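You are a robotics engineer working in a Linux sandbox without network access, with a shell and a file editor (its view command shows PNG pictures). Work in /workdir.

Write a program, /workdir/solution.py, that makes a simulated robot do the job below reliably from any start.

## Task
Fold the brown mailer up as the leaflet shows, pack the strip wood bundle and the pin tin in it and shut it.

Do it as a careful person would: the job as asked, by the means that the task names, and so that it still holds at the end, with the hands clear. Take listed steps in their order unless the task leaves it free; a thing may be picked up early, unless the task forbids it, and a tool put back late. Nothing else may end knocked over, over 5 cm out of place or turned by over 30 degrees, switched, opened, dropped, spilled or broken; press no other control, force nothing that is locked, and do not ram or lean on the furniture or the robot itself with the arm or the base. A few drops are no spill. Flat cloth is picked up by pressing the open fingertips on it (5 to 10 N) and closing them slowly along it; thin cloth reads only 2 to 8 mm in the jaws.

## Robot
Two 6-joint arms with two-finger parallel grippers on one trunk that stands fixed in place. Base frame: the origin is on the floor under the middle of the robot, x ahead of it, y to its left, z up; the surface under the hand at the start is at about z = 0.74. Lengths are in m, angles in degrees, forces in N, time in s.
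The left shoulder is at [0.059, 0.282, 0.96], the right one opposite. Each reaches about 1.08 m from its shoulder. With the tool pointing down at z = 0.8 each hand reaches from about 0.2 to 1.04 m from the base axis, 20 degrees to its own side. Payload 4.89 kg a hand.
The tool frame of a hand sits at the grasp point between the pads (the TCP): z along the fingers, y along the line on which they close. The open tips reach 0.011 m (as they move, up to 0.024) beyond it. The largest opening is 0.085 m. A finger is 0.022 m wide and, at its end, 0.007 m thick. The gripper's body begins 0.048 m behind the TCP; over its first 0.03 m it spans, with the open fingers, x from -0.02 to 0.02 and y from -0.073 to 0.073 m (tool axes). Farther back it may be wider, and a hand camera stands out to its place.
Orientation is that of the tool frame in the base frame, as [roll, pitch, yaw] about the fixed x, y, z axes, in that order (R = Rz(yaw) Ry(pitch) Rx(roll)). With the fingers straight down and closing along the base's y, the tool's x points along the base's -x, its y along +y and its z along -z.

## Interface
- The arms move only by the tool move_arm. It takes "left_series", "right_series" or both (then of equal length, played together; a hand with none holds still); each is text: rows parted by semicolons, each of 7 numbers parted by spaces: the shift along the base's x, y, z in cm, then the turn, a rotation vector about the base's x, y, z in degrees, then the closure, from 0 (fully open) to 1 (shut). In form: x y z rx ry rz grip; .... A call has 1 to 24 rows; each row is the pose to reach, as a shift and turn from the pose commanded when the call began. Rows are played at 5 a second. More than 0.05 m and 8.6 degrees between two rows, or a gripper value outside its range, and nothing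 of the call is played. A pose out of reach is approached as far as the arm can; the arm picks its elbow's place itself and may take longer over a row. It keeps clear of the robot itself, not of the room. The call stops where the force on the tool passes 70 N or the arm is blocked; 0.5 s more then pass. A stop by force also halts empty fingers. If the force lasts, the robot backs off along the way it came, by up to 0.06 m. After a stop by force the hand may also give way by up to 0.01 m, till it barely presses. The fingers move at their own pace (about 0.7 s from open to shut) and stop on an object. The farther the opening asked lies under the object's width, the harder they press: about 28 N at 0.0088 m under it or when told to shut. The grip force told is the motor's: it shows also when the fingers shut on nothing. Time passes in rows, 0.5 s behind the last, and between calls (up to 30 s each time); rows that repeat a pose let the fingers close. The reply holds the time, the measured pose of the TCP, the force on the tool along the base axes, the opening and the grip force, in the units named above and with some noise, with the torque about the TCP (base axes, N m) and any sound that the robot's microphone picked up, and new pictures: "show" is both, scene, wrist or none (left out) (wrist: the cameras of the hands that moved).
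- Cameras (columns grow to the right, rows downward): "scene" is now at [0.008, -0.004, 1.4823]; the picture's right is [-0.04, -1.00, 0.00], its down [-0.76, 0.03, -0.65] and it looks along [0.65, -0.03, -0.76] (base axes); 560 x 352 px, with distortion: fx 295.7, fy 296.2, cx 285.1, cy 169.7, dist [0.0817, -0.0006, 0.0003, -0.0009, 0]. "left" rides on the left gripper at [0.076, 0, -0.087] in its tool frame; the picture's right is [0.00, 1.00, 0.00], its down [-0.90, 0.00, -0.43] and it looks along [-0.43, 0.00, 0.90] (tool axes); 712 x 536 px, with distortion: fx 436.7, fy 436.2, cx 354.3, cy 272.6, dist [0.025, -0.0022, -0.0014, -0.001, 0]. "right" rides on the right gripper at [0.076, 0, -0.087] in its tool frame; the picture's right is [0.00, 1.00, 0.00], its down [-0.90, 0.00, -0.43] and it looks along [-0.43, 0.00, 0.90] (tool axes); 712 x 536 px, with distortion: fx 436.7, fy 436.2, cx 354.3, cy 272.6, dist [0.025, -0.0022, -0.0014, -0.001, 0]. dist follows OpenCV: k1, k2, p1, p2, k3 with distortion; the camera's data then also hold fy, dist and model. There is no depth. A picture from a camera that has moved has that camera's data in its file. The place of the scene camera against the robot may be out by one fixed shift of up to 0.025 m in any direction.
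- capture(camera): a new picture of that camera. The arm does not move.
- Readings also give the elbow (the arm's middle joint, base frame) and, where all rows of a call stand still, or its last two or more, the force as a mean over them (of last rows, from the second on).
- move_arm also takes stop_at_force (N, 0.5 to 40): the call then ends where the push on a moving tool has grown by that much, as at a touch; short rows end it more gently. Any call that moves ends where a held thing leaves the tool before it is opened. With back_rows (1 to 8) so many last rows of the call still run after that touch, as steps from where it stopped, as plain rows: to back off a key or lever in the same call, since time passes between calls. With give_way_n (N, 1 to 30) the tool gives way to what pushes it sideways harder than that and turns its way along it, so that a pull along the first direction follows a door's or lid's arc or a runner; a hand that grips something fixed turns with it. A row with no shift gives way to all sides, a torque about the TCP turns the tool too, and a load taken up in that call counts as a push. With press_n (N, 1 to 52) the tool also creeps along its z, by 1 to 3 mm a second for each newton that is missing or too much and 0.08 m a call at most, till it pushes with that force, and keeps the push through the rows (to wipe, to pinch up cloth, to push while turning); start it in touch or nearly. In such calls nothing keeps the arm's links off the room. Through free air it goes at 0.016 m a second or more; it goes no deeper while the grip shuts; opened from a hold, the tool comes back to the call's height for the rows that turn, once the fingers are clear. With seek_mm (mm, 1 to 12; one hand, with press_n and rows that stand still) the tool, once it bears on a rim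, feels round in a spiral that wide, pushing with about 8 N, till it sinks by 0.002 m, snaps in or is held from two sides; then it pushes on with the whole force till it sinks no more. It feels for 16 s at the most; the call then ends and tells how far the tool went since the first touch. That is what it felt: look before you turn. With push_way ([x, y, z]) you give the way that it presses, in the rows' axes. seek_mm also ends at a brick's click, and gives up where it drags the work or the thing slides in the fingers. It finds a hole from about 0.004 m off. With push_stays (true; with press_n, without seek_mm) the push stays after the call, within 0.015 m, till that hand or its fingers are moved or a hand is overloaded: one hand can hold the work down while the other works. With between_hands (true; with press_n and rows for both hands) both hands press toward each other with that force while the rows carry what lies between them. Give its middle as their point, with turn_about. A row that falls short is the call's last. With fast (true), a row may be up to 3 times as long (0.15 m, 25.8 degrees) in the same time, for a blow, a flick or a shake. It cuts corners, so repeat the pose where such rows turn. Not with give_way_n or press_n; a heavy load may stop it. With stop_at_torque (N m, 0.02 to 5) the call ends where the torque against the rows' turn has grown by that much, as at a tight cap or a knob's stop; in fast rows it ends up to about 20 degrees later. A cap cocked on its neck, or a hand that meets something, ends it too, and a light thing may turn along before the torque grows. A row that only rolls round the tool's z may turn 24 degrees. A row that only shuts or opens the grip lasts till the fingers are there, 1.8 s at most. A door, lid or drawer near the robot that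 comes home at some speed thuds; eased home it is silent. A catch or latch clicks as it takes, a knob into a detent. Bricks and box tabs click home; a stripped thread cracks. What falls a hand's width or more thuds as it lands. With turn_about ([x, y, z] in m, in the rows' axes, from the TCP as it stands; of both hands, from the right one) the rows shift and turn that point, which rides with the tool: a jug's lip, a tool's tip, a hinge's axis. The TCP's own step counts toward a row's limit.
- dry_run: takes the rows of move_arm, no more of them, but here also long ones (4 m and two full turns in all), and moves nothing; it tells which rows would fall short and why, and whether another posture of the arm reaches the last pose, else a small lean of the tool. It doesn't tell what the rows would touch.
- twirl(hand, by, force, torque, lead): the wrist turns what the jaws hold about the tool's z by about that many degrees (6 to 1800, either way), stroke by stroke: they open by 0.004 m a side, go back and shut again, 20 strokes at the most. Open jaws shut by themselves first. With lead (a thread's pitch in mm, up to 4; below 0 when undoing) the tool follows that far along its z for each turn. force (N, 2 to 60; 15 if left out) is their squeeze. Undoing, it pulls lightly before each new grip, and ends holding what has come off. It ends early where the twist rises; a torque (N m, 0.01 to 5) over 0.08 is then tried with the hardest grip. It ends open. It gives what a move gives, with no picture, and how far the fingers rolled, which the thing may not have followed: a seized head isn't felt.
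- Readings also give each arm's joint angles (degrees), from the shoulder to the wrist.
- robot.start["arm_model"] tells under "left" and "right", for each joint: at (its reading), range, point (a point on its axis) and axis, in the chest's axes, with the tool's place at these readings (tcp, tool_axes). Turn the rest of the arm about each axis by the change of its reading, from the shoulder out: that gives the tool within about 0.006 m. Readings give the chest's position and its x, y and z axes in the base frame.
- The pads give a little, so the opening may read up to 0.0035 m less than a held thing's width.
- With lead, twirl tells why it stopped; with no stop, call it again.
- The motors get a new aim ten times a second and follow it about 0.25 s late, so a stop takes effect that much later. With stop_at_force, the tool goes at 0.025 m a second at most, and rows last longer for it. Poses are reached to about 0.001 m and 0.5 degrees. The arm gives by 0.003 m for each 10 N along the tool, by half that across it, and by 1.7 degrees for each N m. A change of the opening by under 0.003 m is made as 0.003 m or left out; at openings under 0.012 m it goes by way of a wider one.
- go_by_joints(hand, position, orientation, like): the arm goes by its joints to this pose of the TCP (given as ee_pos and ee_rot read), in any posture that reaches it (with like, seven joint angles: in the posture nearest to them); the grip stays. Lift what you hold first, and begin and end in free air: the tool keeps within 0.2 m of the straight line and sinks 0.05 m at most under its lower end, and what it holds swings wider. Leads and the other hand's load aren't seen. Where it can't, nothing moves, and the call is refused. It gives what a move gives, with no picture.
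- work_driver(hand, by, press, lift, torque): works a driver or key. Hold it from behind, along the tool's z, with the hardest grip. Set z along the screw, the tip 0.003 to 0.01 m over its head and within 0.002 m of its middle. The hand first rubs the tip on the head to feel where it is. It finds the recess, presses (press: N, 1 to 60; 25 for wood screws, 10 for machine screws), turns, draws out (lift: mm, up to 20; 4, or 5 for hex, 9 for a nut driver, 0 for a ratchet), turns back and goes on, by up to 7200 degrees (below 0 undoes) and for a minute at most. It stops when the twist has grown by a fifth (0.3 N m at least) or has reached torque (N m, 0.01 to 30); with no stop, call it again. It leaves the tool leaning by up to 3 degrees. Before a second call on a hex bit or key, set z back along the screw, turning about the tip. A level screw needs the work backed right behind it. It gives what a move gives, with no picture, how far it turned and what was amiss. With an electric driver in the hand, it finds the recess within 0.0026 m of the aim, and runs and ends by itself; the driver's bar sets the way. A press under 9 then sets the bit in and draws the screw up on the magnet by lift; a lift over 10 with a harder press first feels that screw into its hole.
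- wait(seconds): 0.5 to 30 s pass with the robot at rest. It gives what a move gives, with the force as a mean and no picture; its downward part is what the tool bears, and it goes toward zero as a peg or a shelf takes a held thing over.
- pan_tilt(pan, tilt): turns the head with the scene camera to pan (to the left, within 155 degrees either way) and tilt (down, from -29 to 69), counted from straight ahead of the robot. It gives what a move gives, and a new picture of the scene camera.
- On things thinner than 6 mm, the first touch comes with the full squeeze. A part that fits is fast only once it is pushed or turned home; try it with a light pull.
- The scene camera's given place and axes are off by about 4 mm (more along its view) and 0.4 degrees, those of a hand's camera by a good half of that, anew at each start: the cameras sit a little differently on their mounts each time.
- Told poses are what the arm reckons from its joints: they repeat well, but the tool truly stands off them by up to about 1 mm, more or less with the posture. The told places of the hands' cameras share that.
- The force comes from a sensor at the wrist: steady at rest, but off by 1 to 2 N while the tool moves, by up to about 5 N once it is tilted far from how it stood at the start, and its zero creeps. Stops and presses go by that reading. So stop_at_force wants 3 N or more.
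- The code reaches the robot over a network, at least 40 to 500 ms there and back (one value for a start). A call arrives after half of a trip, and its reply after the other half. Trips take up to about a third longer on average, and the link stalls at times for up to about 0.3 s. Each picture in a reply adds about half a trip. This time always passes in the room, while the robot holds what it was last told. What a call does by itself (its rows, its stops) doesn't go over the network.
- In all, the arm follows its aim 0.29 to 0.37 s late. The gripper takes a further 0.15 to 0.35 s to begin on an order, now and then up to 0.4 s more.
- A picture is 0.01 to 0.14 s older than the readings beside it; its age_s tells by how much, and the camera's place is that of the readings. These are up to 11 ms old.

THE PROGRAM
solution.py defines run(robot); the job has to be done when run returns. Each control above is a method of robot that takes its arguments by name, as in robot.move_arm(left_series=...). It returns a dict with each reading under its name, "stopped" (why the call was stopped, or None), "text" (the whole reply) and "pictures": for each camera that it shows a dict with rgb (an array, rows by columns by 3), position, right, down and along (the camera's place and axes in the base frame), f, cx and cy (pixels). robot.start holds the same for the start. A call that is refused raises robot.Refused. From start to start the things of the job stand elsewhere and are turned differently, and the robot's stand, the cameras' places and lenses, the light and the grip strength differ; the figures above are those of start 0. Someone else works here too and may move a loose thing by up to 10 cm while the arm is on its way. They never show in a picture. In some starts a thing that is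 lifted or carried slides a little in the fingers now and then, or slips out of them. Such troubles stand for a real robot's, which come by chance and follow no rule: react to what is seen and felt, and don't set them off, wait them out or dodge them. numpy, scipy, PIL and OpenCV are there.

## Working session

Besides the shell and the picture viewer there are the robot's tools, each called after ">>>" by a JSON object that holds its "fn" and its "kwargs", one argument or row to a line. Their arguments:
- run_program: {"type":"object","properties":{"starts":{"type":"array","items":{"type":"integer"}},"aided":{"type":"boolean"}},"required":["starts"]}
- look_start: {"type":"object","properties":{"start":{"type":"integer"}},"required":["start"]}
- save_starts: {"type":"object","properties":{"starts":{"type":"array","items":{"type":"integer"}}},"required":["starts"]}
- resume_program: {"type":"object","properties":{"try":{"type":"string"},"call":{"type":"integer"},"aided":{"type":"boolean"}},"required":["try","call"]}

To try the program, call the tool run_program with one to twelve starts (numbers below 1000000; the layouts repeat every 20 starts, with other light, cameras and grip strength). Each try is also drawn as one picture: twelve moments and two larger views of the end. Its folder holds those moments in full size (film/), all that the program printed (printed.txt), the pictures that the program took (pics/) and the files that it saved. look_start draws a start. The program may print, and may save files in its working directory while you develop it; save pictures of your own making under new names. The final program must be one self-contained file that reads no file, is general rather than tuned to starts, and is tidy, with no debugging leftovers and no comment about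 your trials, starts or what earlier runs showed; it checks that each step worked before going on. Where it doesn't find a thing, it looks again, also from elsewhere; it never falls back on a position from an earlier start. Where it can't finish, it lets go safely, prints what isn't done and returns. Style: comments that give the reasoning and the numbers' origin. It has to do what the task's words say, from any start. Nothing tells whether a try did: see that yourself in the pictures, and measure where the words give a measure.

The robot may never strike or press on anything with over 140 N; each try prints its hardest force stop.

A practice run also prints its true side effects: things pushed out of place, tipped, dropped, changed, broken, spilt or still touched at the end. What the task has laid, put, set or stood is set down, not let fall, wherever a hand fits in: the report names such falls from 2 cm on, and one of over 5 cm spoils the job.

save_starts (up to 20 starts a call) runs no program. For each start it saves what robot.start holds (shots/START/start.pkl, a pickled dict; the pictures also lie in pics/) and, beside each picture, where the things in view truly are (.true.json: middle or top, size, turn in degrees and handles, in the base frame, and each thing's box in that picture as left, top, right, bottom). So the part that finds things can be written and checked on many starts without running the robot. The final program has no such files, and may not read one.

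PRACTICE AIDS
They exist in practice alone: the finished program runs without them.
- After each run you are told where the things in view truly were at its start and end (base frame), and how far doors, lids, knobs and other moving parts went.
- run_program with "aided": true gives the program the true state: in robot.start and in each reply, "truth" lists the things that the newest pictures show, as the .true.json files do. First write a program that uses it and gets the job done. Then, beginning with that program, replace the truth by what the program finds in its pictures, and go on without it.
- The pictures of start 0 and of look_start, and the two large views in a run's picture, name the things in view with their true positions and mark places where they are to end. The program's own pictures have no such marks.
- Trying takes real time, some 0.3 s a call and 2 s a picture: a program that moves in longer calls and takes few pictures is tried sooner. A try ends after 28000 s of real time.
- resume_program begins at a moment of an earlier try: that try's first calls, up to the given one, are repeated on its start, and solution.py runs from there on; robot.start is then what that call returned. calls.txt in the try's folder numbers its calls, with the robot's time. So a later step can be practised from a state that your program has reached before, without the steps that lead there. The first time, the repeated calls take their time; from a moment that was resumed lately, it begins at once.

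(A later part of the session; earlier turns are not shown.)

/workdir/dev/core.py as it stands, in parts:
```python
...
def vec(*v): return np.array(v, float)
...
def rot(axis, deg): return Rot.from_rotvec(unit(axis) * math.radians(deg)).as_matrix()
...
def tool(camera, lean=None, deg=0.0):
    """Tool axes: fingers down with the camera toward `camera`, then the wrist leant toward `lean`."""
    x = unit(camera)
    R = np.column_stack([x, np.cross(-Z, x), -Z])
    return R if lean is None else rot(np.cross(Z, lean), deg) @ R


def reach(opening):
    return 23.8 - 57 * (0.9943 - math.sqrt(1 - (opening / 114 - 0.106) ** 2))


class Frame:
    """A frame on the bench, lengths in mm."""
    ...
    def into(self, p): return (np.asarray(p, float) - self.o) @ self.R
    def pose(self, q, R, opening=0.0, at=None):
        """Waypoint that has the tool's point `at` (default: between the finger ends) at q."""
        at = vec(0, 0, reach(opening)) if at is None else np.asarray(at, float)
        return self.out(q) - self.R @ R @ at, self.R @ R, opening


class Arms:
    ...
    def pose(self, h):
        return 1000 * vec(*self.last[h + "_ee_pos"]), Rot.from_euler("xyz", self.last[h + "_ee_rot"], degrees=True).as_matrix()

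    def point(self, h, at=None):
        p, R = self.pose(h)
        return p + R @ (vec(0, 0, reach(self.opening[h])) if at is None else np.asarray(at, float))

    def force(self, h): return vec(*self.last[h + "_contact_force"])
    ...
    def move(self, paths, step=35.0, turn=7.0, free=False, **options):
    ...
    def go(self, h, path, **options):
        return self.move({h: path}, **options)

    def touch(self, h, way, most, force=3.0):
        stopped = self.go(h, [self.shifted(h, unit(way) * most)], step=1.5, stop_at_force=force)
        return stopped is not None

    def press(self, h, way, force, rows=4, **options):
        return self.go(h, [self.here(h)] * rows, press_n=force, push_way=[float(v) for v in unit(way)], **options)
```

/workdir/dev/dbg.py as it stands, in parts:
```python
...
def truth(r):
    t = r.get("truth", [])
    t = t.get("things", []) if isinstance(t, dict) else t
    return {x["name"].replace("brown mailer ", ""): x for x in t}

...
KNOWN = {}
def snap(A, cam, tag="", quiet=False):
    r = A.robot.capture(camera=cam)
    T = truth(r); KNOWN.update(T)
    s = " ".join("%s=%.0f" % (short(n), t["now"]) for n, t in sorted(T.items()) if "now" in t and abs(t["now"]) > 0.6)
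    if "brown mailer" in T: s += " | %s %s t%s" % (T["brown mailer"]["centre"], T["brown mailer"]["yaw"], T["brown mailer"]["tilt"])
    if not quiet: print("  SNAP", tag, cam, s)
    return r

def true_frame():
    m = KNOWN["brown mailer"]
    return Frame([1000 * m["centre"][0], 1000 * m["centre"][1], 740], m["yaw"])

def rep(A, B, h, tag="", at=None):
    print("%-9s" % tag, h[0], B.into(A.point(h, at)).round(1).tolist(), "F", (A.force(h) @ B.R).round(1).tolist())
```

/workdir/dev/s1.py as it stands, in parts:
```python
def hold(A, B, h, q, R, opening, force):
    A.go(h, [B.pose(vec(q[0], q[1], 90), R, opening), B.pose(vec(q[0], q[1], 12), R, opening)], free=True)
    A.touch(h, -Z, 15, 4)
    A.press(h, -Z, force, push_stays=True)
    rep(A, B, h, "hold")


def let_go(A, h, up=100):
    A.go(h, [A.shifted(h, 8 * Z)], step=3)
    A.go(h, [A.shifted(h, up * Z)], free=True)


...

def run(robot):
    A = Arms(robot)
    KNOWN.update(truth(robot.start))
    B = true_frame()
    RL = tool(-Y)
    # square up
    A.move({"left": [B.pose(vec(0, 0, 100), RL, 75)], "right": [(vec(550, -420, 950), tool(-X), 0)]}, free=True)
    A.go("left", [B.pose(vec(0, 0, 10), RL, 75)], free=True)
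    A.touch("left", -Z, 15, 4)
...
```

>>> {"fn": "run_program", "kwargs": {
  "starts": [16],
  "aided": true
}}

```text
start 16: the program ran to its end; ended at 101 s after 43 calls; force stops 0; side effects: mailer is still touched; picture: runs/010_start16/film.png
truly, at the start (base frame, m): brown mailer middle [0.538, -0.011, 0.741], turned -100.0 degrees; strip wood bundle middle [0.669, 0.269, 0.749], turned -150.0 degrees; brown mailer inside top [0.541, -0.012, 0.743], turned -100.0 degrees; pin tin middle [0.592, -0.316, 0.749], turned -80.0 degrees; brown mailer left inner wall middle [0.571, 0.179, 0.741], turned to -0.0 degrees (shut 90.0, open 0.0); brown mailer right lid wing middle [0.679, -0.145, 0.741], turned to 0.0 degrees (shut 90.0, open 0.0); brown mailer right back ear middle [0.597, -0.139, 0.741], turned to 0.0 degrees (shut 90.0, open 0.0); brown mailer left wall top middle [0.565, 0.147, 0.741], turned to -0.0 degrees (shut 90.0, open 0.0); brown mailer right inner wall middle [0.504, -0.202, 0.741], turned to -0.0 degrees (shut 90.0, open 0.0); brown mailer left outer wall middle [0.559, 0.113, 0.741], turned to -0.0 degrees (shut 90.0, open 0.0); brown mailer right wall top middle [0.51, -0.169, 0.741], turned to -0.0 degrees (shut 90.0, open 0.0); brown mailer right outer wall middle [0.516, -0.136, 0.741], turned to -0.0 degrees (shut 90.0, open 0.0); brown mailer left back ear middle [0.637, 0.088, 0.741], turned to 0.0 degrees (shut 90.0, open 0.0); brown mailer left front ear middle [0.478, 0.116, 0.741], turned to -0.0 degrees (shut 90.0, open 0.0); brown mailer lid middle [0.698, -0.04, 0.741], turned to -0.0 degrees (shut 90.0, open 0.0); brown mailer back wall middle [0.618, -0.026, 0.741], turned to -0.0 degrees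 (shut 90.0, open 0.0)
truly, at the end (base frame, m): brown mailer middle [0.539, -0.013, 0.741], turned -100.0 degrees; strip wood bundle middle [0.669, 0.269, 0.749], turned -150.0 degrees; brown mailer inside top [0.543, -0.013, 0.743], turned -100.0 degrees; pin tin middle [0.592, -0.316, 0.749], turned -80.0 degrees; brown mailer left outer wall middle [0.56, 0.112, 0.742], turned to 0.0 degrees (shut 90.0, open 0.0); brown mailer front wall middle [0.458, 0.001, 0.742], turned to 0.2 degrees (shut 90.0, open 0.0); brown mailer left front ear middle [0.479, 0.114, 0.742], turned to 0.0 degrees (shut 90.0, open 0.0); brown mailer back wall middle [0.614, -0.026, 0.759], turned to 34.6 degrees (shut 90.0, open 0.0); brown mailer left back ear middle [0.632, 0.088, 0.758], turned to 0.0 degrees (shut 90.0, open 0.0); brown mailer left wall top middle [0.566, 0.145, 0.742], turned to -0.0 degrees (shut 90.0, open 0.0); brown mailer left inner wall middle [0.571, 0.178, 0.742], turned to -0.0 degrees (shut 90.0, open 0.0); brown mailer tuck flap middle [0.728, -0.045, 0.865], turned to 1.4 degrees (shut 90.0, open 0.0); brown mailer lid middle [0.674, -0.036, 0.811], turned to 9.7 degrees (shut 90.0, open 0.0); brown mailer left lid wing middle [0.692, 0.069, 0.811], turned to 0.0 degrees (shut 90.0, open 0.0); brown mailer right outer wall middle [0.518, -0.138, 0.742], turned to 0.0 degrees (shut 90.0, open 0.0); brown mailer right front ear middle [0.44, -0.113, 0.742], turned to 0.0 degrees (shut 90.0, open 0.0)
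truly, parts that move: brown mailer left inner wall turns from 90 (shut) to 0 (open) degrees: -0 at the start, -0 to -0 on the way, -0 at the end; brown mailer right lid wing turns from 90 (shut) to 0 (open) degrees: 0 at the start, 0 to 0 on the way, 0 at the end; brown mailer right back ear turns from 90 (shut) to 0 (open) degrees: 0 at the start, 0 to 0 on the way, 0 at the end; brown mailer left wall top turns from 90 (shut) to 0 (open) degrees: -0 at the start, -0 to -0 on the way, -0 at the end; brown mailer right inner wall turns from 90 (shut) to 0 (open) degrees: -0 at the start, -0 to -0 on the way, -0 at the end; brown mailer left outer wall turns from 90 (shut) to 0 (open) degrees: -0 at the start, -0 to -0 on the way, 0 at the end; brown mailer right wall top turns from 90 (shut) to 0 (open) degrees: -0 at the start, -0 to -0 on the way, -0 at the end; brown mailer right outer wall turns from 90 (shut) to 0 (open) degrees: -0 at the start, -0 to -0 on the way, 0 at the end
drag      l [0.4, 0.4, 2.4] F [-1.2, -2.9, 7.9]
dragged   l [-0.5, 0.2, 8.3] F [-0.2, -0.1, 0.3]
  SNAP after drag [528. -30. 740.] left  | [0.537, -0.012, 0.742] -100.0 t0
hold      l [-47.7, -9.8, 1.1] F [-0.9, -6.8, 28.1]
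floor -0.2 r0 58.0
edge      r [36.7, -110.6, 0.1] F [1.9, -6.3, 1.9]
lift      r [36.3, -107.9, 10.4] F [0.5, 1.3, 0.2]
level     r [72.2, -109.7, 1.4] F [0.9, -4.2, 0.1]
front 30  r [54.6, -102.0, 22.3] F [0.6, -0.1, 0.2]
front 55  r [55.1, -85.0, 40.5] F [0.0, -0.2, 0.1]
front 80  r [55.0, -60.2, 46.1] F [0.3, 0.1, 0.1]
floor -0.3 r0 217.0
edge      r [-0.2, 269.3, -0.1] F [-0.1, 4.2, 0.9]
lift      r [-0.7, 268.4, 18.2] F [1.0, 3.2, 0.0]
level     r [49.0, 268.8, 2.9] F [2.7, 3.7, 0.4]
back 10   r [25.2, 265.8, 22.2] F [-0.3, 3.5, 0.0]
back 20   r [25.5, 255.8, 58.2] F [0.5, 5.3, 0.9]
  SNAP  right BW=10 LID=11 TF=4 | [0.539, -0.013, 0.741] -100.0 t0
back 30   r [25.7, 239.6, 92.2] F [0.3, 3.9, 1.1]
back 40   r [25.2, 217.9, 122.8] F [2.1, 3.3, 0.8]
  SNAP  right BW=25 LID=19 TF=6 | [0.539, -0.013, 0.741] -100.0 t0
back 60   r [24.9, 161.0, 170.7] F [0.7, 1.3, -0.1]
back 90   r [24.9, 54.8, 199.2] F [-0.1, 1.7, 1.2]
  SNAP  right BW=74 LID=22 TF=4 | [0.539, -0.013, 0.741] -100.0 t0
  SNAP  right BW=35 LID=10 TF=1 | [0.539, -0.013, 0.741] -100.0 t0
```

```bash
cd /workdir; cat > dev/t4.py <<'EOF'

def run(robot):
    A = Arms(robot)
    KNOWN.update(truth(robot.start))
    B = true_frame()
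    RL = tool(-Y)
    A.move({"left": [B.pose(vec(0, 0, 100), RL, 75)], "right": [(vec(550, -420, 950), tool(-X), 0)]}, free=True)
    A.go("left", [B.pose(vec(0, 0, 10), RL, 75)], free=True)
    A.touch("left", -Z, 15, 4)
    A.press("left", -Z, 8)
    G = Frame([B.o[0] - 10, -30, 740], -90)
    z = B.into(A.aim["left"][0])[2] - reach(75)
    A.go("left", [G.pose(vec(0, 0, z), RL, 75)], step=6, turn=3, press_n=8, push_way=[0, 0, -1])
    rep(A, G, "left", "dragged")
    let_go(A, "left", 250)
    snap(A, "left", "after drag %s" % G.o)
    B = true_frame()
    hold(A, B, "left", (20, 35), tool(-Y, Y, 15), 70, 40)
    h = "right"
    for name, R, gap, pt, U in (("x1", rot(Z, 4) @ tool(-Y), 30, (-11, -18.5, reach(30)), 40), ("yb", tool(X), 0, (0, 6.5, reach(0)), 40), ("x1", rot(Z, 4) @ tool(-Y), 30, (-11, -18.5, reach(30)), 40)):
        pt = vec(*pt)
        if (R @ pt)[1] < 0: pt[1] *= -1
        for dz, push in ((-0.1, 8), (0.4, 8), (0.9, 8), (0.2, 4)):
            A.go(h, [B.pose(vec(U, -119, 25), R, gap, pt), B.pose(vec(U, -119, 5), R, gap, pt)], free=True)
            A.touch(h, -Z, 10)
            floor = B.into(A.point(h, pt))[2]
            A.go(h, [B.pose(vec(U, -119, floor + dz), R, gap, pt)])
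            A.touch(h, B.R @ Y, 14, 3)
            A.press(h, B.R @ Y, push)
            q = B.into(A.aim[h][0] + A.aim[h][1] @ pt)
            s = "%s dz %.1f floor %.1f at %s F%s:" % (name, dz, floor, B.into(A.point(h, pt))[1:].round(1), (A.force(h) @ B.R)[1:].round(1))
            for z in (3, 6, 9, 12, 15):
                A.go(h, [B.pose(q + vec(0, 61 - math.sqrt(61 ** 2 - z * z) - 1.4 * z / 61, z), R, gap, pt)], step=1.5)
                F = A.force(h) @ B.R
                s += " %d:%.1f/%.1f" % (z, F[1], F[2])
                if F[1] > -1: break
            print(s)
            A.go(h, [B.pose(vec(U, -119, 20), R, gap, pt)])
        if name == "yb": break
EOF
python3 - <<'EOF'
s=open('/workdir/dev/s1.py').read()
open('/workdir/dev/s1h.py','w').write(s[:s.index('def run(')])
EOF
cat dev/core.py dev/dbg.py dev/s1h.py dev/t4.py > solution.py
```

```text
(no output)
```

>>> {"fn": "run_program", "kwargs": {
  "starts": [16],
  "aided": true
}}

```text
start 16: the program ran to its end; ended at 137 s after 85 calls; force stops 0; side effects: mailer is still touched; picture: runs/011_start16/film.png
truly, at the start (base frame, m): brown mailer middle [0.538, -0.011, 0.741], turned -100.0 degrees; strip wood bundle middle [0.669, 0.269, 0.749], turned -150.0 degrees; brown mailer inside top [0.541, -0.012, 0.743], turned -100.0 degrees; pin tin middle [0.592, -0.316, 0.749], turned -80.0 degrees; brown mailer left inner wall middle [0.571, 0.179, 0.741], turned to -0.0 degrees (shut 90.0, open 0.0); brown mailer right lid wing middle [0.679, -0.145, 0.741], turned to 0.0 degrees (shut 90.0, open 0.0); brown mailer right back ear middle [0.597, -0.139, 0.741], turned to 0.0 degrees (shut 90.0, open 0.0); brown mailer left wall top middle [0.565, 0.147, 0.741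], turned to -0.0 degrees (shut 90.0, open 0.0); brown mailer right inner wall middle [0.504, -0.202, 0.741], turned to -0.0 degrees (shut 90.0, open 0.0); brown mailer left outer wall middle [0.559, 0.113, 0.741], turned to -0.0 degrees (shut 90.0, open 0.0); brown mailer right wall top middle [0.51, -0.169, 0.741], turned to -0.0 degrees (shut 90.0, open 0.0); brown mailer right outer wall middle [0.516, -0.136, 0.741], turned to -0.0 degrees (shut 90.0, open 0.0); brown mailer left back ear middle [0.637, 0.088, 0.741], turned to 0.0 degrees (shut 90.0, open 0.0); brown mailer left front ear middle [0.478, 0.116, 0.741], turned to -0.0 degrees (shut 90.0, open 0.0); brown mailer lid middle [0.698, -0.04, 0.741], turned to -0.0 degrees (shut 90.0, open 0.0); brown mailer back wall middle [0.618, -0.026, 0.741], turned to -0.0 degrees (shut 90.0, open 0.0)
truly, at the end (base frame, m): brown mailer middle [0.533, -0.026, 0.741], turned -96.0 degrees; strip wood bundle middle [0.669, 0.269, 0.749], turned -150.0 degrees; brown mailer inside top [0.537, -0.027, 0.743], turned -96.0 degrees; pin tin middle [0.592, -0.316, 0.749], turned -80.0 degrees; brown mailer back wall middle [0.615, -0.035, 0.741], turned to 0.0 degrees (shut 90.0, open 0.0); brown mailer front wall middle [0.452, -0.018, 0.742], turned to -0.0 degrees (shut 90.0, open 0.0); brown mailer right front ear middle [0.44, -0.132, 0.742], turned to 0.0 degrees (shut 90.0, open 0.0); brown mailer right back ear middle [0.601, -0.149, 0.742], turned to 0.0 degrees (shut 90.0, open 0.0); brown mailer right outer wall middle [0.519, -0.152, 0.742], turned to 0.3 degrees (shut 90.0, open 0.0); brown mailer lid middle [0.694, -0.044, 0.742], turned to 0.2 degrees (shut 90.0, open 0.0); brown mailer left back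 ear middle [0.625, 0.079, 0.742], turned to 0.0 degrees (shut 90.0, open 0.0); brown mailer right wall top middle [0.516, -0.186, 0.742], turned to -0.1 degrees (shut 90.0, open 0.0); brown mailer right lid wing middle [0.683, -0.15, 0.742], turned to 0.0 degrees (shut 90.0, open 0.0); brown mailer left outer wall middle [0.546, 0.099, 0.742], turned to 0.1 degrees (shut 90.0, open 0.0); brown mailer left front ear middle [0.465, 0.097, 0.742], turned to 0.0 degrees (shut 90.0, open 0.0); brown mailer left lid wing middle [0.706, 0.062, 0.742], turned to 0.0 degrees (shut 90.0, open 0.0)
truly, parts that move: brown mailer left inner wall turns from 90 (shut) to 0 (open) degrees: -0 at the start, -0 to -0 on the way, 0 at the end; brown mailer right lid wing turns from 90 (shut) to 0 (open) degrees: 0 at the start, 0 to 0 on the way, 0 at the end; brown mailer right back ear turns from 90 (shut) to 0 (open) degrees: 0 at the start, 0 to 0 on the way, 0 at the end; brown mailer left wall top turns from 90 (shut) to 0 (open) degrees: -0 at the start, -0 to -0 on the way, -0 at the end; brown mailer right inner wall turns from 90 (shut) to 0 (open) degrees: -0 at the start, -0.1 to -0 on the way, -0.1 at the end; brown mailer left outer wall turns from 90 (shut) to 0 (open) degrees: -0 at the start, -0 to 0.5 on the way, 0.1 at the end; brown mailer right wall top turns from 90 (shut) to 0 (open) degrees: -0 at the start, -0.1 to -0 on the way, -0.1 at the end; brown mailer right outer wall turns from 90 (shut) to 0 (open) degrees: -0 at the start, -0 to 0.5 on the way, 0.3 at the end
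dragged   l [-1.2, 2.0, 2.1] F [-2.7, 2.0, 8.8]
STOP stopped in row 3 (left hand): the held thing left the tool; the commanded pose is now the measured one
  SNAP after drag [528. -30. 740.] left  | [0.529, -0.025, 0.742] -97.0 t0
hold      l [20.7, 35.1, 2.7] F [-2.9, -11.3, 37.6]
x1 dz -0.1 floor 0.4 at [-112.1   -0.2] F[-3.6  2.7]: 3:-2.7/-0.3 6:-2.9/-1.2 9:-3.6/-0.9 12:-2.3/-1.2 15:-0.1/0.2
x1 dz 0.4 floor 0.4 at [-110.6   -0. ] F[-6.6  0.6]: 3:-6.3/-0.5 6:-6.3/-0.6 9:-5.8/-1.0 12:-5.8/-1.4 15:-5.8/-1.2
x1 dz 0.9 floor 0.1 at [-109.5    0.4] F[-7.2  0.5]: 3:-6.6/-0.1 6:-6.0/-0.9 9:-5.8/-0.8 12:-5.9/-0.8 15:-5.6/-1.2
x1 dz 0.2 floor 0.1 at [-1.088e+02  1.000e-01] F[-1.3  0.2]: 3:-1.9/-0.9 6:-1.7/-1.0 9:0.2/-0.1
yb dz -0.1 floor 0.0 at [-1.096e+02  1.000e-01] F[-0.5  2.6]: 3:0.1/0.7
yb dz 0.4 floor 0.0 at [-107.4    0.3] F[-6.4  0.9]: 3:-6.5/-0.3 6:-6.6/-0.2 9:-6.4/-0.9 12:-5.5/-0.8 15:-6.1/-1.0
yb dz 0.9 floor 0.1 at [-103.3    2.6] F[-2.7  5.1]: 3:0.1/0.5
yb dz 0.2 floor 0.1 at [-111.   -0.] F[-0.2  0.7]: 3:-0.4/0.7
```

```bash
cd /workdir; ls; cat dev/core.py
```

```text
dev
pics
runs
shots
solution.py
start0
tmp
import math

import cv2
import numpy as np
from scipy.spatial.transform import Rotation as Rot

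HANDS = ("left", "right")
X, Y, Z = np.eye(3)


def sin(deg): return math.sin(math.radians(deg))
def cos(deg): return math.cos(math.radians(deg))
def vec(*v): return np.array(v, float)
def unit(v): return np.asarray(v, float) / np.linalg.norm(v)
def rot(axis, deg): return Rot.from_rotvec(unit(axis) * math.radians(deg)).as_matrix()
def other(hand): return HANDS[hand == "left"]
def side_of(hand): return -1 if hand == "left" else 1


def tool(camera, lean=None, deg=0.0):
    """Tool axes: fingers down with the camera toward `camera`, then the wrist leant toward `lean`."""
    x = unit(camera)
    R = np.column_stack([x, np.cross(-Z, x), -Z])
    return R if lean is None else rot(np.cross(Z, lean), deg) @ R


def reach(opening):
    return 23.8 - 57 * (0.9943 - math.sqrt(1 - (opening / 114 - 0.106) ** 2))


class Frame:
    """A frame on the bench, lengths in mm."""
    def __init__(self, origin, yaw):
        self.o, self.yaw, self.R = np.array(origin, float), yaw, rot(Z, yaw)
    def out(self, q): return self.o + np.asarray(q, float) @ self.R.T
    def into(self, p): return (np.asarray(p, float) - self.o) @ self.R
    def pose(self, q, R, opening=0.0, at=None):
        """Waypoint that has the tool's point `at` (default: between the finger ends) at q."""
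        at = vec(0, 0, reach(opening)) if at is None else np.asarray(at, float)
        return self.out(q) - self.R @ R @ at, self.R @ R, opening


class Arms:
    def __init__(self, robot):
        self.robot = robot
        self.last = robot.start
        self.aim = {h: self.pose(h) for h in HANDS}
        self.opening = {h: min(85.0, self.gap(h)) for h in HANDS}
        self.heard = ""

    def pose(self, h):
        return 1000 * vec(*self.last[h + "_ee_pos"]), Rot.from_euler("xyz", self.last[h + "_ee_rot"], degrees=True).as_matrix()

    def point(self, h, at=None):
        p, R = self.pose(h)
        return p + R @ (vec(0, 0, reach(self.opening[h])) if at is None else np.asarray(at, float))

    def force(self, h): return vec(*self.last[h + "_contact_force"])
    def gap(self, h): return 1000 * self.last[h + "_opening"]
    def here(self, h, opening=None): return (*self.aim[h], self.opening[h] if opening is None else opening)
    def shifted(self, h, by): return (self.aim[h][0] + by, self.aim[h][1], self.opening[h])

    def rows(self, h, path, step, turn):
        p, R = self.aim[h]
        rows = []
        for q, S, opening in path:
            rv = Rot.from_matrix(S @ R.T).as_rotvec()
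            n = max(1, math.ceil(np.linalg.norm(q - p) / step - 1e-6), math.ceil(math.degrees(np.linalg.norm(rv)) / turn - 1e-6))
            rows += [(p + (q - p) * i / n, Rot.from_rotvec(rv * i / n).as_matrix() @ R, opening) for i in range(1, n + 1)]
            p, R = q, S
        return rows

    def move(self, paths, step=35.0, turn=7.0, free=False, **options):
        plans = {h: self.rows(h, path, step, turn) for h, path in paths.items()}
        n = max(len(r) for r in plans.values())
        for r in plans.values():
            r += [r[-1]] * (n - len(r))
        for k in range(0, n, 24):
            series = {}
            for h, r in plans.items():
                p0, R0 = self.aim[h]
                series[h + "_series"] = ";".join(
                    " ".join("%.4f" % v for v in (*(p - p0) / 10, *Rot.from_matrix(R @ R0.T).as_rotvec(degrees=True), 1 - o / 85))
                    for p, R, o in r[k:k + 24])
            self.last = self.robot.move_arm(**series, **options)
            stopped = self.last["stopped"]
            DEBUG_call(self, stopped, options)
            for h, r in plans.items():
                start = self.aim[h][0]
                p, R, self.opening[h] = r[k:k + 24][-1]
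                self.aim[h] = p, R
                now, turned = self.pose(h)
                if stopped and "row's line" in stopped and np.linalg.norm(p - start) > 0:
                    way = unit(p - start)
                    self.aim[h] = start + way * np.dot(now - start, way), R
                elif stopped:
                    self.aim[h] = now, turned
                elif "press_n" in options:
                    way = vec(*options["push_way"])
                    give = 0.15 + 0.15 * np.dot(way, R[:, 2]) ** 2
                    self.aim[h] = p + way * (np.dot(now - p, way) - give * np.dot(self.force(h), way)), R
                elif free and k + 24 >= n:
                    half = Rot.from_matrix(turned @ R.T).as_rotvec() / 2
                    self.aim[h] = (p + now) / 2, Rot.from_rotvec(half).as_matrix() @ R
            if stopped:
                return stopped
        return None

    def go(self, h, path, **options):
        return self.move({h: path}, **options)

    def touch(self, h, way, most, force=3.0):
        stopped = self.go(h, [self.shifted(h, unit(way) * most)], step=1.5, stop_at_force=force)
        return stopped is not None

    def press(self, h, way, force, rows=4, **options):
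        return self.go(h, [self.here(h)] * rows, press_n=force, push_way=[float(v) for v in unit(way)], **options)
```

```bash
cd /workdir; cat dev/dbg.py; cat dev/s1.py; cat dev/vis.py; cat dev/mont.py; cat dev/t4.py; ls runs shots/0 shots/0/pics
```

```text
import json, pickle
def DEBUG_call(A, stopped, options):
    if stopped and "stop_at_force" not in options: print("STOP", stopped[:110])
    for l in A.last["text"].split("\n"):
        k = l.split(":")[0]
        if not (k.startswith(("left", "right", "time_s", "chest", "head", "stopped", "pictures", "truth"))) and l.strip(): print("  TXT", l[:140])
        elif "fell short" in l or "short" in l: print("  TXT", l[:200])

def truth(r):
    t = r.get("truth", [])
    t = t.get("things", []) if isinstance(t, dict) else t
    return {x["name"].replace("brown mailer ", ""): x for x in t}

def short(n): return "".join(w[0] for w in n.split()).upper() if n != "lid" else "LID"
KNOWN = {}
def snap(A, cam, tag="", quiet=False):
    r = A.robot.capture(camera=cam)
    T = truth(r); KNOWN.update(T)
    s = " ".join("%s=%.0f" % (short(n), t["now"]) for n, t in sorted(T.items()) if "now" in t and abs(t["now"]) > 0.6)
    if "brown mailer" in T: s += " | %s %s t%s" % (T["brown mailer"]["centre"], T["brown mailer"]["yaw"], T["brown mailer"]["tilt"])
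    if not quiet: print("  SNAP", tag, cam, s)
    return r

def true_frame():
    m = KNOWN["brown mailer"]
    return Frame([1000 * m["centre"][0], 1000 * m["centre"][1], 740], m["yaw"])

def rep(A, B, h, tag="", at=None):
    print("%-9s" % tag, h[0], B.into(A.point(h, at)).round(1).tolist(), "F", (A.force(h) @ B.R).round(1).tolist())


def hold(A, B, h, q, R, opening, force):
    A.go(h, [B.pose(vec(q[0], q[1], 90), R, opening), B.pose(vec(q[0], q[1], 12), R, opening)], free=True)
    A.touch(h, -Z, 15, 4)
    A.press(h, -Z, force, push_stays=True)
    rep(A, B, h, "hold")


def let_go(A, h, up=100):
    A.go(h, [A.shifted(h, 8 * Z)], step=3)
    A.go(h, [A.shifted(h, up * Z)], free=True)


def pry(A, B, h, hinge, out, length, camera, gap, rise, push, first):
    """hinge: point on the hinge line in line with the middle between the fingers."""
    along = np.cross(Z, out) * first
    R0 = tool(camera)
    half = gap / 2 + 3.5
    tip = vec(0, 0, reach(gap))
    pa = tip + R0.T @ (-11 * out + half * along)
    pb = tip + R0.T @ (-11 * out - half * along)
    def turned(z, yaw):
        return rot(Z, yaw * first) @ rot(np.cross(along, Z), math.degrees(math.asin(0.85 * z / (2 * half)))) @ R0
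    lead = math.degrees(2.6 / (2 * half))
    foot = hinge + half * along
    A.go(h, [B.pose(foot + (length + 7) * out + z * Z, turned(0, lead), gap, pa) for z in (80, 6)], free=True)
    A.touch(h, -Z, 10)
    floor = B.into(A.point(h, pa))[2]
    A.go(h, [B.pose(foot + (length + 7) * out + (floor + 0.3) * Z, turned(0, lead), gap, pa)])
    A.touch(h, -B.R @ out, 14, 3)
    A.press(h, -B.R @ out, push)
    r0 = np.dot(B.into(A.aim[h][0] + A.aim[h][1] @ pa) - hinge, out)
    print("floor %.1f r0 %.1f" % (floor, r0)); rep(A, B, h, "edge", pa)
    def radial(z): return r0 - length + math.sqrt(length ** 2 - z ** 2) + 1.4 * z / length
    path = [B.pose(foot + radial(z) * out + (floor + 0.3 + z) * Z, turned(z, lead), gap, pa) for z in np.linspace(0, rise, 7)]
    A.go(h, path + path[-1:] * 2); rep(A, B, h, "lift", pa)
    qa = foot + radial(rise) * out + (floor + 0.3 + rise) * Z
    path = [B.pose(qa, turned(rise, y), gap, pa) for y in (lead / 2, 0)]
    qb = B.into(path[-1][0] + path[-1][1] @ pb)
    path += [B.pose(qb, turned(rise, y), gap, pb) for y in (-lead / 2, -lead)]
    path += [B.pose(qb, turned(z, -lead), gap, pb) for z in np.linspace(rise, 0, 5)]
    path += [B.pose(qb, turned(0, y), gap, pb) for y in (-lead / 2, 0)]
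    A.go(h, path + path[-1:] * 2); rep(A, B, h, "level", pb)
    return R0, tip + R0.T @ (-11 * out), r0, rise - qb[2]


def run(robot):
    A = Arms(robot)
    KNOWN.update(truth(robot.start))
    B = true_frame()
    RL = tool(-Y)
    # square up
    A.move({"left": [B.pose(vec(0, 0, 100), RL, 75)], "right": [(vec(550, -420, 950), tool(-X), 0)]}, free=True)
    A.go("left", [B.pose(vec(0, 0, 10), RL, 75)], free=True)
    A.touch("left", -Z, 15, 4)
    A.press("left", -Z, 8)
    rep(A, B, "left", "drag")
    G = Frame([B.o[0] - 10, -30, 740], -90)
    z = B.into(A.aim["left"][0])[2] + reach(75)
    A.go("left", [G.pose(vec(0, 0, z), RL, 75)], step=6, turn=3, press_n=8, push_way=[0, 0, -1])
    rep(A, G, "left", "dragged")
    let_go(A, "left", 250)
    snap(A, "left", "after drag %s" % G.o)
    B = true_frame()
    hold(A, B, "left", (-48, -10), RL, 70, 30)
    h = "right"
    hinge, out = vec(55, -51.5, 0), -Y
    R, pt, r0, drop = pry(A, B, h, hinge, out, 61, -Y, 30, 10, 8, -1)
    for ths in ((10, 15, 20, 25, 30), (35, 40, 45, 50, 55), (60, 65, 70, 75, 80)):
        path = [B.pose(hinge + (r0 - 61 + 61 * cos(t) + 1.4 * sin(t) + min(1, t / 40)) * out + (61 * sin(t) - drop - max(0, t - 50) / 5) * Z, R, 30, pt) for t in ths]
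        A.go(h, path + path[-1:] * 2, step=3); rep(A, B, h, "front %d" % ths[-1], pt)
    A.go(h, [B.pose(hinge + 65 * out + 30 * Z, R, 30, pt)], step=8)
    A.go(h, [B.pose(vec(130, -110, 150), R, 30), B.pose(vec(130, 200, 150), R, 40)], free=True)
    hinge, out = vec(25, 51.5, 0), Y
    R, pt, r0, drop = pry(A, B, h, hinge, out, 215, -Y, 44, 18, 4, 1)
    for ths in ((5, 6, 8, 10), (12, 14, 16, 18, 20), (22, 24, 26, 28, 30), (32, 34, 36, 38, 40), (45, 50, 55, 60), (65, 70, 75, 80, 85, 90)):
        path = [B.pose(hinge + (r0 - 215 + (215 - 2 * min(1, t / 28) ** 2) * cos(t) + 1.4 * sin(t)) * out + (215 * sin(t) - drop) * Z, R, 44, pt) for t in ths]
        A.go(h, path + path[-1:] * 2, step=5); rep(A, B, h, "back %d" % ths[-1], pt)
        if ths[-1] in (20, 40, 90): snap(A, h)
    A.go(h, [B.pose(hinge + 222 * cos(t) * out + (222 * sin(t) - drop) * Z, R, 44, pt) for t in (80, 70, 60, 50, 40)], step=10)
    A.go(h, [A.shifted(h, 120 * Z)], free=True)
    snap(A, h)
import json, numpy as np, cv2
from PIL import Image
def load(f):
    d=json.load(open(f.replace('.png','.json')))
    for k in ('position','right','down','along','dist'): d[k]=np.array(d[k],float)
    d['rgb']=np.array(Image.open(f).convert('RGB'))
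    return d
def project(pic,P):
    P=np.asarray(P,float)-pic['position']
    z=P@pic['along']; x=P@pic['right']/z; y=P@pic['down']/z
    k1,k2,p1,p2,k3=pic['dist']; r2=x*x+y*y; k=1+r2*(k1+r2*(k2+r2*k3))
    u=x*k+2*p1*x*y+p2*(r2+2*x*x); v=y*k+p1*(r2+2*y*y)+2*p2*x*y
    return np.stack([pic['f']*u+pic['cx'],pic['fy']*v+pic['cy']],-1)
def rect(pic,c,yaw,xr,yr,res,z):
    a=np.radians(yaw); ex=np.array([np.cos(a),np.sin(a),0]); ey=np.array([-np.sin(a),np.cos(a),0])
    xs=np.arange(xr[0],xr[1],res); ys=np.arange(yr[1],yr[0],-res)
    P=np.array([c[0],c[1],z])+xs[None,:,None]*ex+ys[:,None,None]*ey
    uv=project(pic,P).astype(np.float32)
    return cv2.remap(pic['rgb'],uv[...,0],uv[...,1],cv2.INTER_CUBIC)
import sys,glob,os
from PIL import Image, ImageDraw
import numpy as np
# usage: mont.py run pattern[,pattern] [scale] [cols]
run=sorted(glob.glob(f'/workdir/runs/{sys.argv[1]}*'))[-1]
fs=[]
for p in sys.argv[2].split(','):
    fs+=sorted(glob.glob(f'{run}/pics/{p}.png'))
fs=[f for f in fs if not os.path.basename(f).startswith('000')]
sc=float(sys.argv[3]) if len(sys.argv)>3 else 0.7
cols=int(sys.argv[4]) if len(sys.argv)>4 else 3
w,h=int(712*sc),int(536*sc)
W=Image.new('RGB',(w*min(cols,len(fs)),h*((len(fs)+cols-1)//cols)))
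for i,f in enumerate(fs):
    im=Image.open(f).convert('RGB')
    if 'scene' not in f: im=im.rotate(180)
    im=Image.fromarray((255*(np.array(im)/255.)**0.7).astype(np.uint8)).resize((w,h),Image.LANCZOS)
    ImageDraw.Draw(im).text((3,3),os.path.basename(f),fill=(255,255,0))
    W.paste(im,((i%cols)*w,(i//cols)*h))
W.save('/workdir/tmp/a.png'); print(W.size,[os.path.basename(f) for f in fs])

def run(robot):
    A = Arms(robot)
    KNOWN.update(truth(robot.start))
    B = true_frame()
    RL = tool(-Y)
    A.move({"left": [B.pose(vec(0, 0, 100), RL, 75)], "right": [(vec(550, -420, 950), tool(-X), 0)]}, free=True)
    A.go("left", [B.pose(vec(0, 0, 10), RL, 75)], free=True)
    A.touch("left", -Z, 15, 4)
    A.press("left", -Z, 8)
    G = Frame([B.o[0] - 10, -30, 740], -90)
    z = B.into(A.aim["left"][0])[2] - reach(75)
    A.go("left", [G.pose(vec(0, 0, z), RL, 75)], step=6, turn=3, press_n=8, push_way=[0, 0, -1])
    rep(A, G, "left", "dragged")
    let_go(A, "left", 250)
    snap(A, "left", "after drag %s" % G.o)
    B = true_frame()
    hold(A, B, "left", (20, 35), tool(-Y, Y, 15), 70, 40)
    h = "right"
    for name, R, gap, pt, U in (("x1", rot(Z, 4) @ tool(-Y), 30, (-11, -18.5, reach(30)), 40), ("yb", tool(X), 0, (0, 6.5, reach(0)), 40), ("x1", rot(Z, 4) @ tool(-Y), 30, (-11, -18.5, reach(30)), 40)):
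        pt = vec(*pt)
        if (R @ pt)[1] < 0: pt[1] *= -1
        for dz, push in ((-0.1, 8), (0.4, 8), (0.9, 8), (0.2, 4)):
            A.go(h, [B.pose(vec(U, -119, 25), R, gap, pt), B.pose(vec(U, -119, 5), R, gap, pt)], free=True)
            A.touch(h, -Z, 10)
            floor = B.into(A.point(h, pt))[2]
            A.go(h, [B.pose(vec(U, -119, floor + dz), R, gap, pt)])
            A.touch(h, B.R @ Y, 14, 3)
            A.press(h, B.R @ Y, push)
            q = B.into(A.aim[h][0] + A.aim[h][1] @ pt)
            s = "%s dz %.1f floor %.1f at %s F%s:" % (name, dz, floor, B.into(A.point(h, pt))[1:].round(1), (A.force(h) @ B.R)[1:].round(1))
            for z in (3, 6, 9, 12, 15):
                A.go(h, [B.pose(q + vec(0, 61 - math.sqrt(61 ** 2 - z * z) - 1.4 * z / 61, z), R, gap, pt)], step=1.5)
                F = A.force(h) @ B.R
                s += " %d:%.1f/%.1f" % (z, F[1], F[2])
                if F[1] > -1: break
            print(s)
            A.go(h, [B.pose(vec(U, -119, 20), R, gap, pt)])
        if name == "yb": break
runs:
002_start1
003_start7
004_start7
005_start7
006_start7
007_start7
008_start7
009_start7
010_start16
011_start16

shots/0:
pics
start.pkl

shots/0/pics:
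000_left.json
000_left.png
000_left.true.json
000_right.json
000_right.png
000_right.true.json
000_scene.json
000_scene.png
000_scene.true.json
```

View /workdir/start0/pics/000_scene.png

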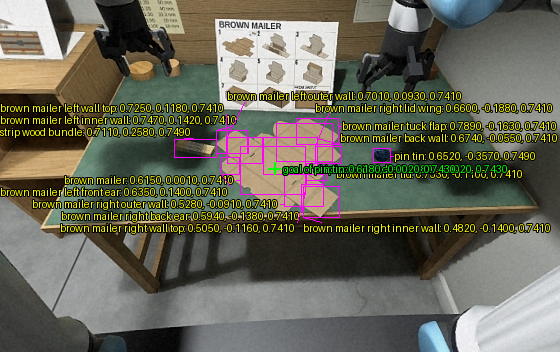

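```bash
cd /workdir; ls tmp pics start0 start0/pics; cat shots/0/pics/000_scene.true.json | head -c 2500; echo; cat runs/009_start7/printed.txt | head -60; ls runs/009_start7/pics | head -50
```

```text
pics:

start0:
pics

start0/pics:
000_left.json
000_left.png
000_right.json
000_right.png
000_scene.json
000_scene.png

tmp:
a.png
b.png
m0.png
m1.png
{"time_s": 0.0, "things": [{"name": "brown mailer", "centre": [0.615, 0.001, 0.741], "size": [0.191, 0.103, 0.003], "yaw": -133.0, "tilt": 0, "foot_top_z": [0.74, 0.743], "box": [240, 146, 305, 194]}, {"name": "strip wood bundle", "centre": [0.711, 0.258, 0.749], "size": [0.13, 0.036, 0.017], "yaw": 72.0, "tilt": 0, "foot_top_z": [0.74, 0.757], "box": [174, 139, 216, 157]}, {"name": "brown mailer inside", "top": [0.618, -0.002, 0.743], "size": [0.147, 0.076], "yaw": -133.0}, {"name": "pin tin", "centre": [0.652, -0.357, 0.749], "size": [0.05, 0.05, 0.018], "yaw": -101.0, "tilt": 0, "foot_top_z": [0.74, 0.758], "box": [373, 148, 390, 162]}, {"name": "brown mailer right lid wing", "centre": [0.66, -0.188, 0.741], "handles": [[0.652, -0.211, 0.741]], "moves": "turns", "axis": [-0.73, 0.69, 0.0], "pivot": [0.674, -0.171, 0.741], "now": 0.0, "shut_open": [90.0, 0.0], "box": [315, 146, 341, 163]}, {"name": "brown mailer right back ear", "centre": [0.594, -0.138, 0.741], "handles": [[0.58, -0.148, 0.741]], "moves": "turns", "axis": [-0.73, 0.69, 0.0], "pivot": [0.611, -0.123, 0.741], "now": 0.0, "shut_open": [90.0, 0.0], "box": [306, 163, 326, 180]}, {"name": "brown mailer right inner wall", "centre": [0.482, -0.14, 0.741], "handles": [[0.467, -0.156, 0.741]], "moves": "turns", "axis": [-0.73, 0.69, 0.0], "pivot": [0.502, -0.118, 0.741], "now": -0.0, "shut_open": [90.0, 0.0], "box": [303, 186, 339, 217]}, {"name": "brown mailer right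 wall top", "centre": [0.505, -0.116, 0.741], "moves": "turns", "axis": [-0.73, 0.69, 0.0], "pivot": [0.507, -0.113, 0.741], "now": -0.0, "shut_open": [90.0, 0.0], "box": [301, 184, 323, 206]}, {"name": "brown mailer left front ear", "centre": [0.635, 0.14, 0.741], "handles": [[0.649, 0.15, 0.741]], "moves": "turns", "axis": [0.73, -0.69, 0.0], "pivot": [0.618, 0.125, 0.741], "now": -0.0, "shut_open": [90.0, 0.0], "box": [221, 157, 239, 174]}, {"name": "brown mailer right outer wall", "centre": [0.528, -0.091, 0.741], "moves": "turns", "axis": [-0.73, 0.69, 0.0], "pivot": [0.549, -0.069, 0.741], "now": -0.0, "shut_open": [90.0, 0.0], "box": [284, 174, 323, 206]}, {"name": "brown mailer left inner wall", "centre": [0.747, 0.142, 0.741], "handles": [[0.763, 0.158, 0.741]], "moves": "turns", "axis": [0.73, -0.69, 0.0], "pivot": [0.727, 0.12, 0.741], "now": -0.0, "shut_open": [90.0, 0.0], "box": [216, 130, 247, 153]}, {"name": "brown mailer left wall top", "centre": [0.725, 0.118, 0.741], "moves": "turns", "axis": [0.73, -0.69, 0.0], "piv
STOP in row 8 (left hand): the force on the tool changed by as much as w
STOP in row 9 (right hand): the force on the tool changed by as much as 
z0 0.06424818202155345
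STOP in row 3 (right hand): the force on the tool changed by as much as 
v0 -112.32109622706918
lift     [  22.3 -111.3    8. ] [  58.4 -113.8   -0. ] [ 0.9 -5.6 -0.7]
swap     [  22.3 -113.5    8.3] [  58.3 -111.3    0.3] [ 0.7 -4.5  0.9]
level    [  21.3 -111.2    0.7] [  58.3 -111.2    0.7] [ 1.2 -4.1 -1.5]
   FW 6.3
th 15    [  21.3 -110.5    6.9] [  58.3 -110.5    6.9] [ 0.2 -4.4 -2.8]
th 20    [  21.4 -109.2   11.5] [  58.4 -109.2   11.5] [ 0.8 -5.9 -3.2]
th 30    [  21.2 -105.3   21.7] [  58.2 -105.3   21.7] [ 0.9 -7.3 -1.7]
th 40    [ 21.7 -99.7  31.4] [ 58.7 -99.6  31.3] [ 1.3 -8.   0.6]
th 50    [ 21.4 -92.3  39.5] [ 58.4 -92.3  39.4] [ 1.6 -8.2  2.5]
   FW 47.0
th 65 [ 0.2 -6.3  4.3]
th 80 [ 0.1 -4.1  2.2]
th 90 [-1.5 -2.8 -0.5]
   FW 88.4
back 80 [ 0.5 -1.4 -1. ]
back 70 [ 0.9 -1.8  0.9]
   FW 46.2
   FW 46.2
th 95 [-1.6 -3.8  0.1]
th 110 [-1.8 -4.   0. ]
th 120 [ 0.  -3.3  1.2]
   FW 119.2
back 110 [-0.9 -2.   0.6]
back 100 [-0.7 -2.   0.1]
   FW 65.3
   FW 65.3
th 125 [-1.3 -3.4  0.3]
th 140 [ 1.2 -5.3  5. ]
th 150 [-0.8 -7.6  9.4]
   FW 145.3
back 140 [-0.1 -1.7  2.2]
back 130 [-0.8 -1.9  0.3]
   FW 82.7
   FW 82.7
th 150 [-0.4 -8.7  8.9]
th 165 [ 0.1 -8.5 11.2]
th 175 [  1.1 -15.1  25.2]
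   FW 161.7
back 165 [-0.7 -6.5  9.7]
back 155 [-2.2 -2.4  2.8]
   FW 94.9
   FW 94.9
000_left.json
000_left.png
000_right.json
000_right.png
000_scene.json
000_scene.png
013_right.json
013_right.png
021_right.json
021_right.png
026_right.json
026_right.png
031_right.json
031_right.png
034_right.json
034_right.png
039_right.json
039_right.png
044_right.json
044_right.png
047_right.json
047_right.png
052_right.json
052_right.png
057_right.json
057_right.png
060_right.json
060_right.png
065_right.json
065_right.png
070_right.json
070_right.png
073_right.json
073_right.png
```

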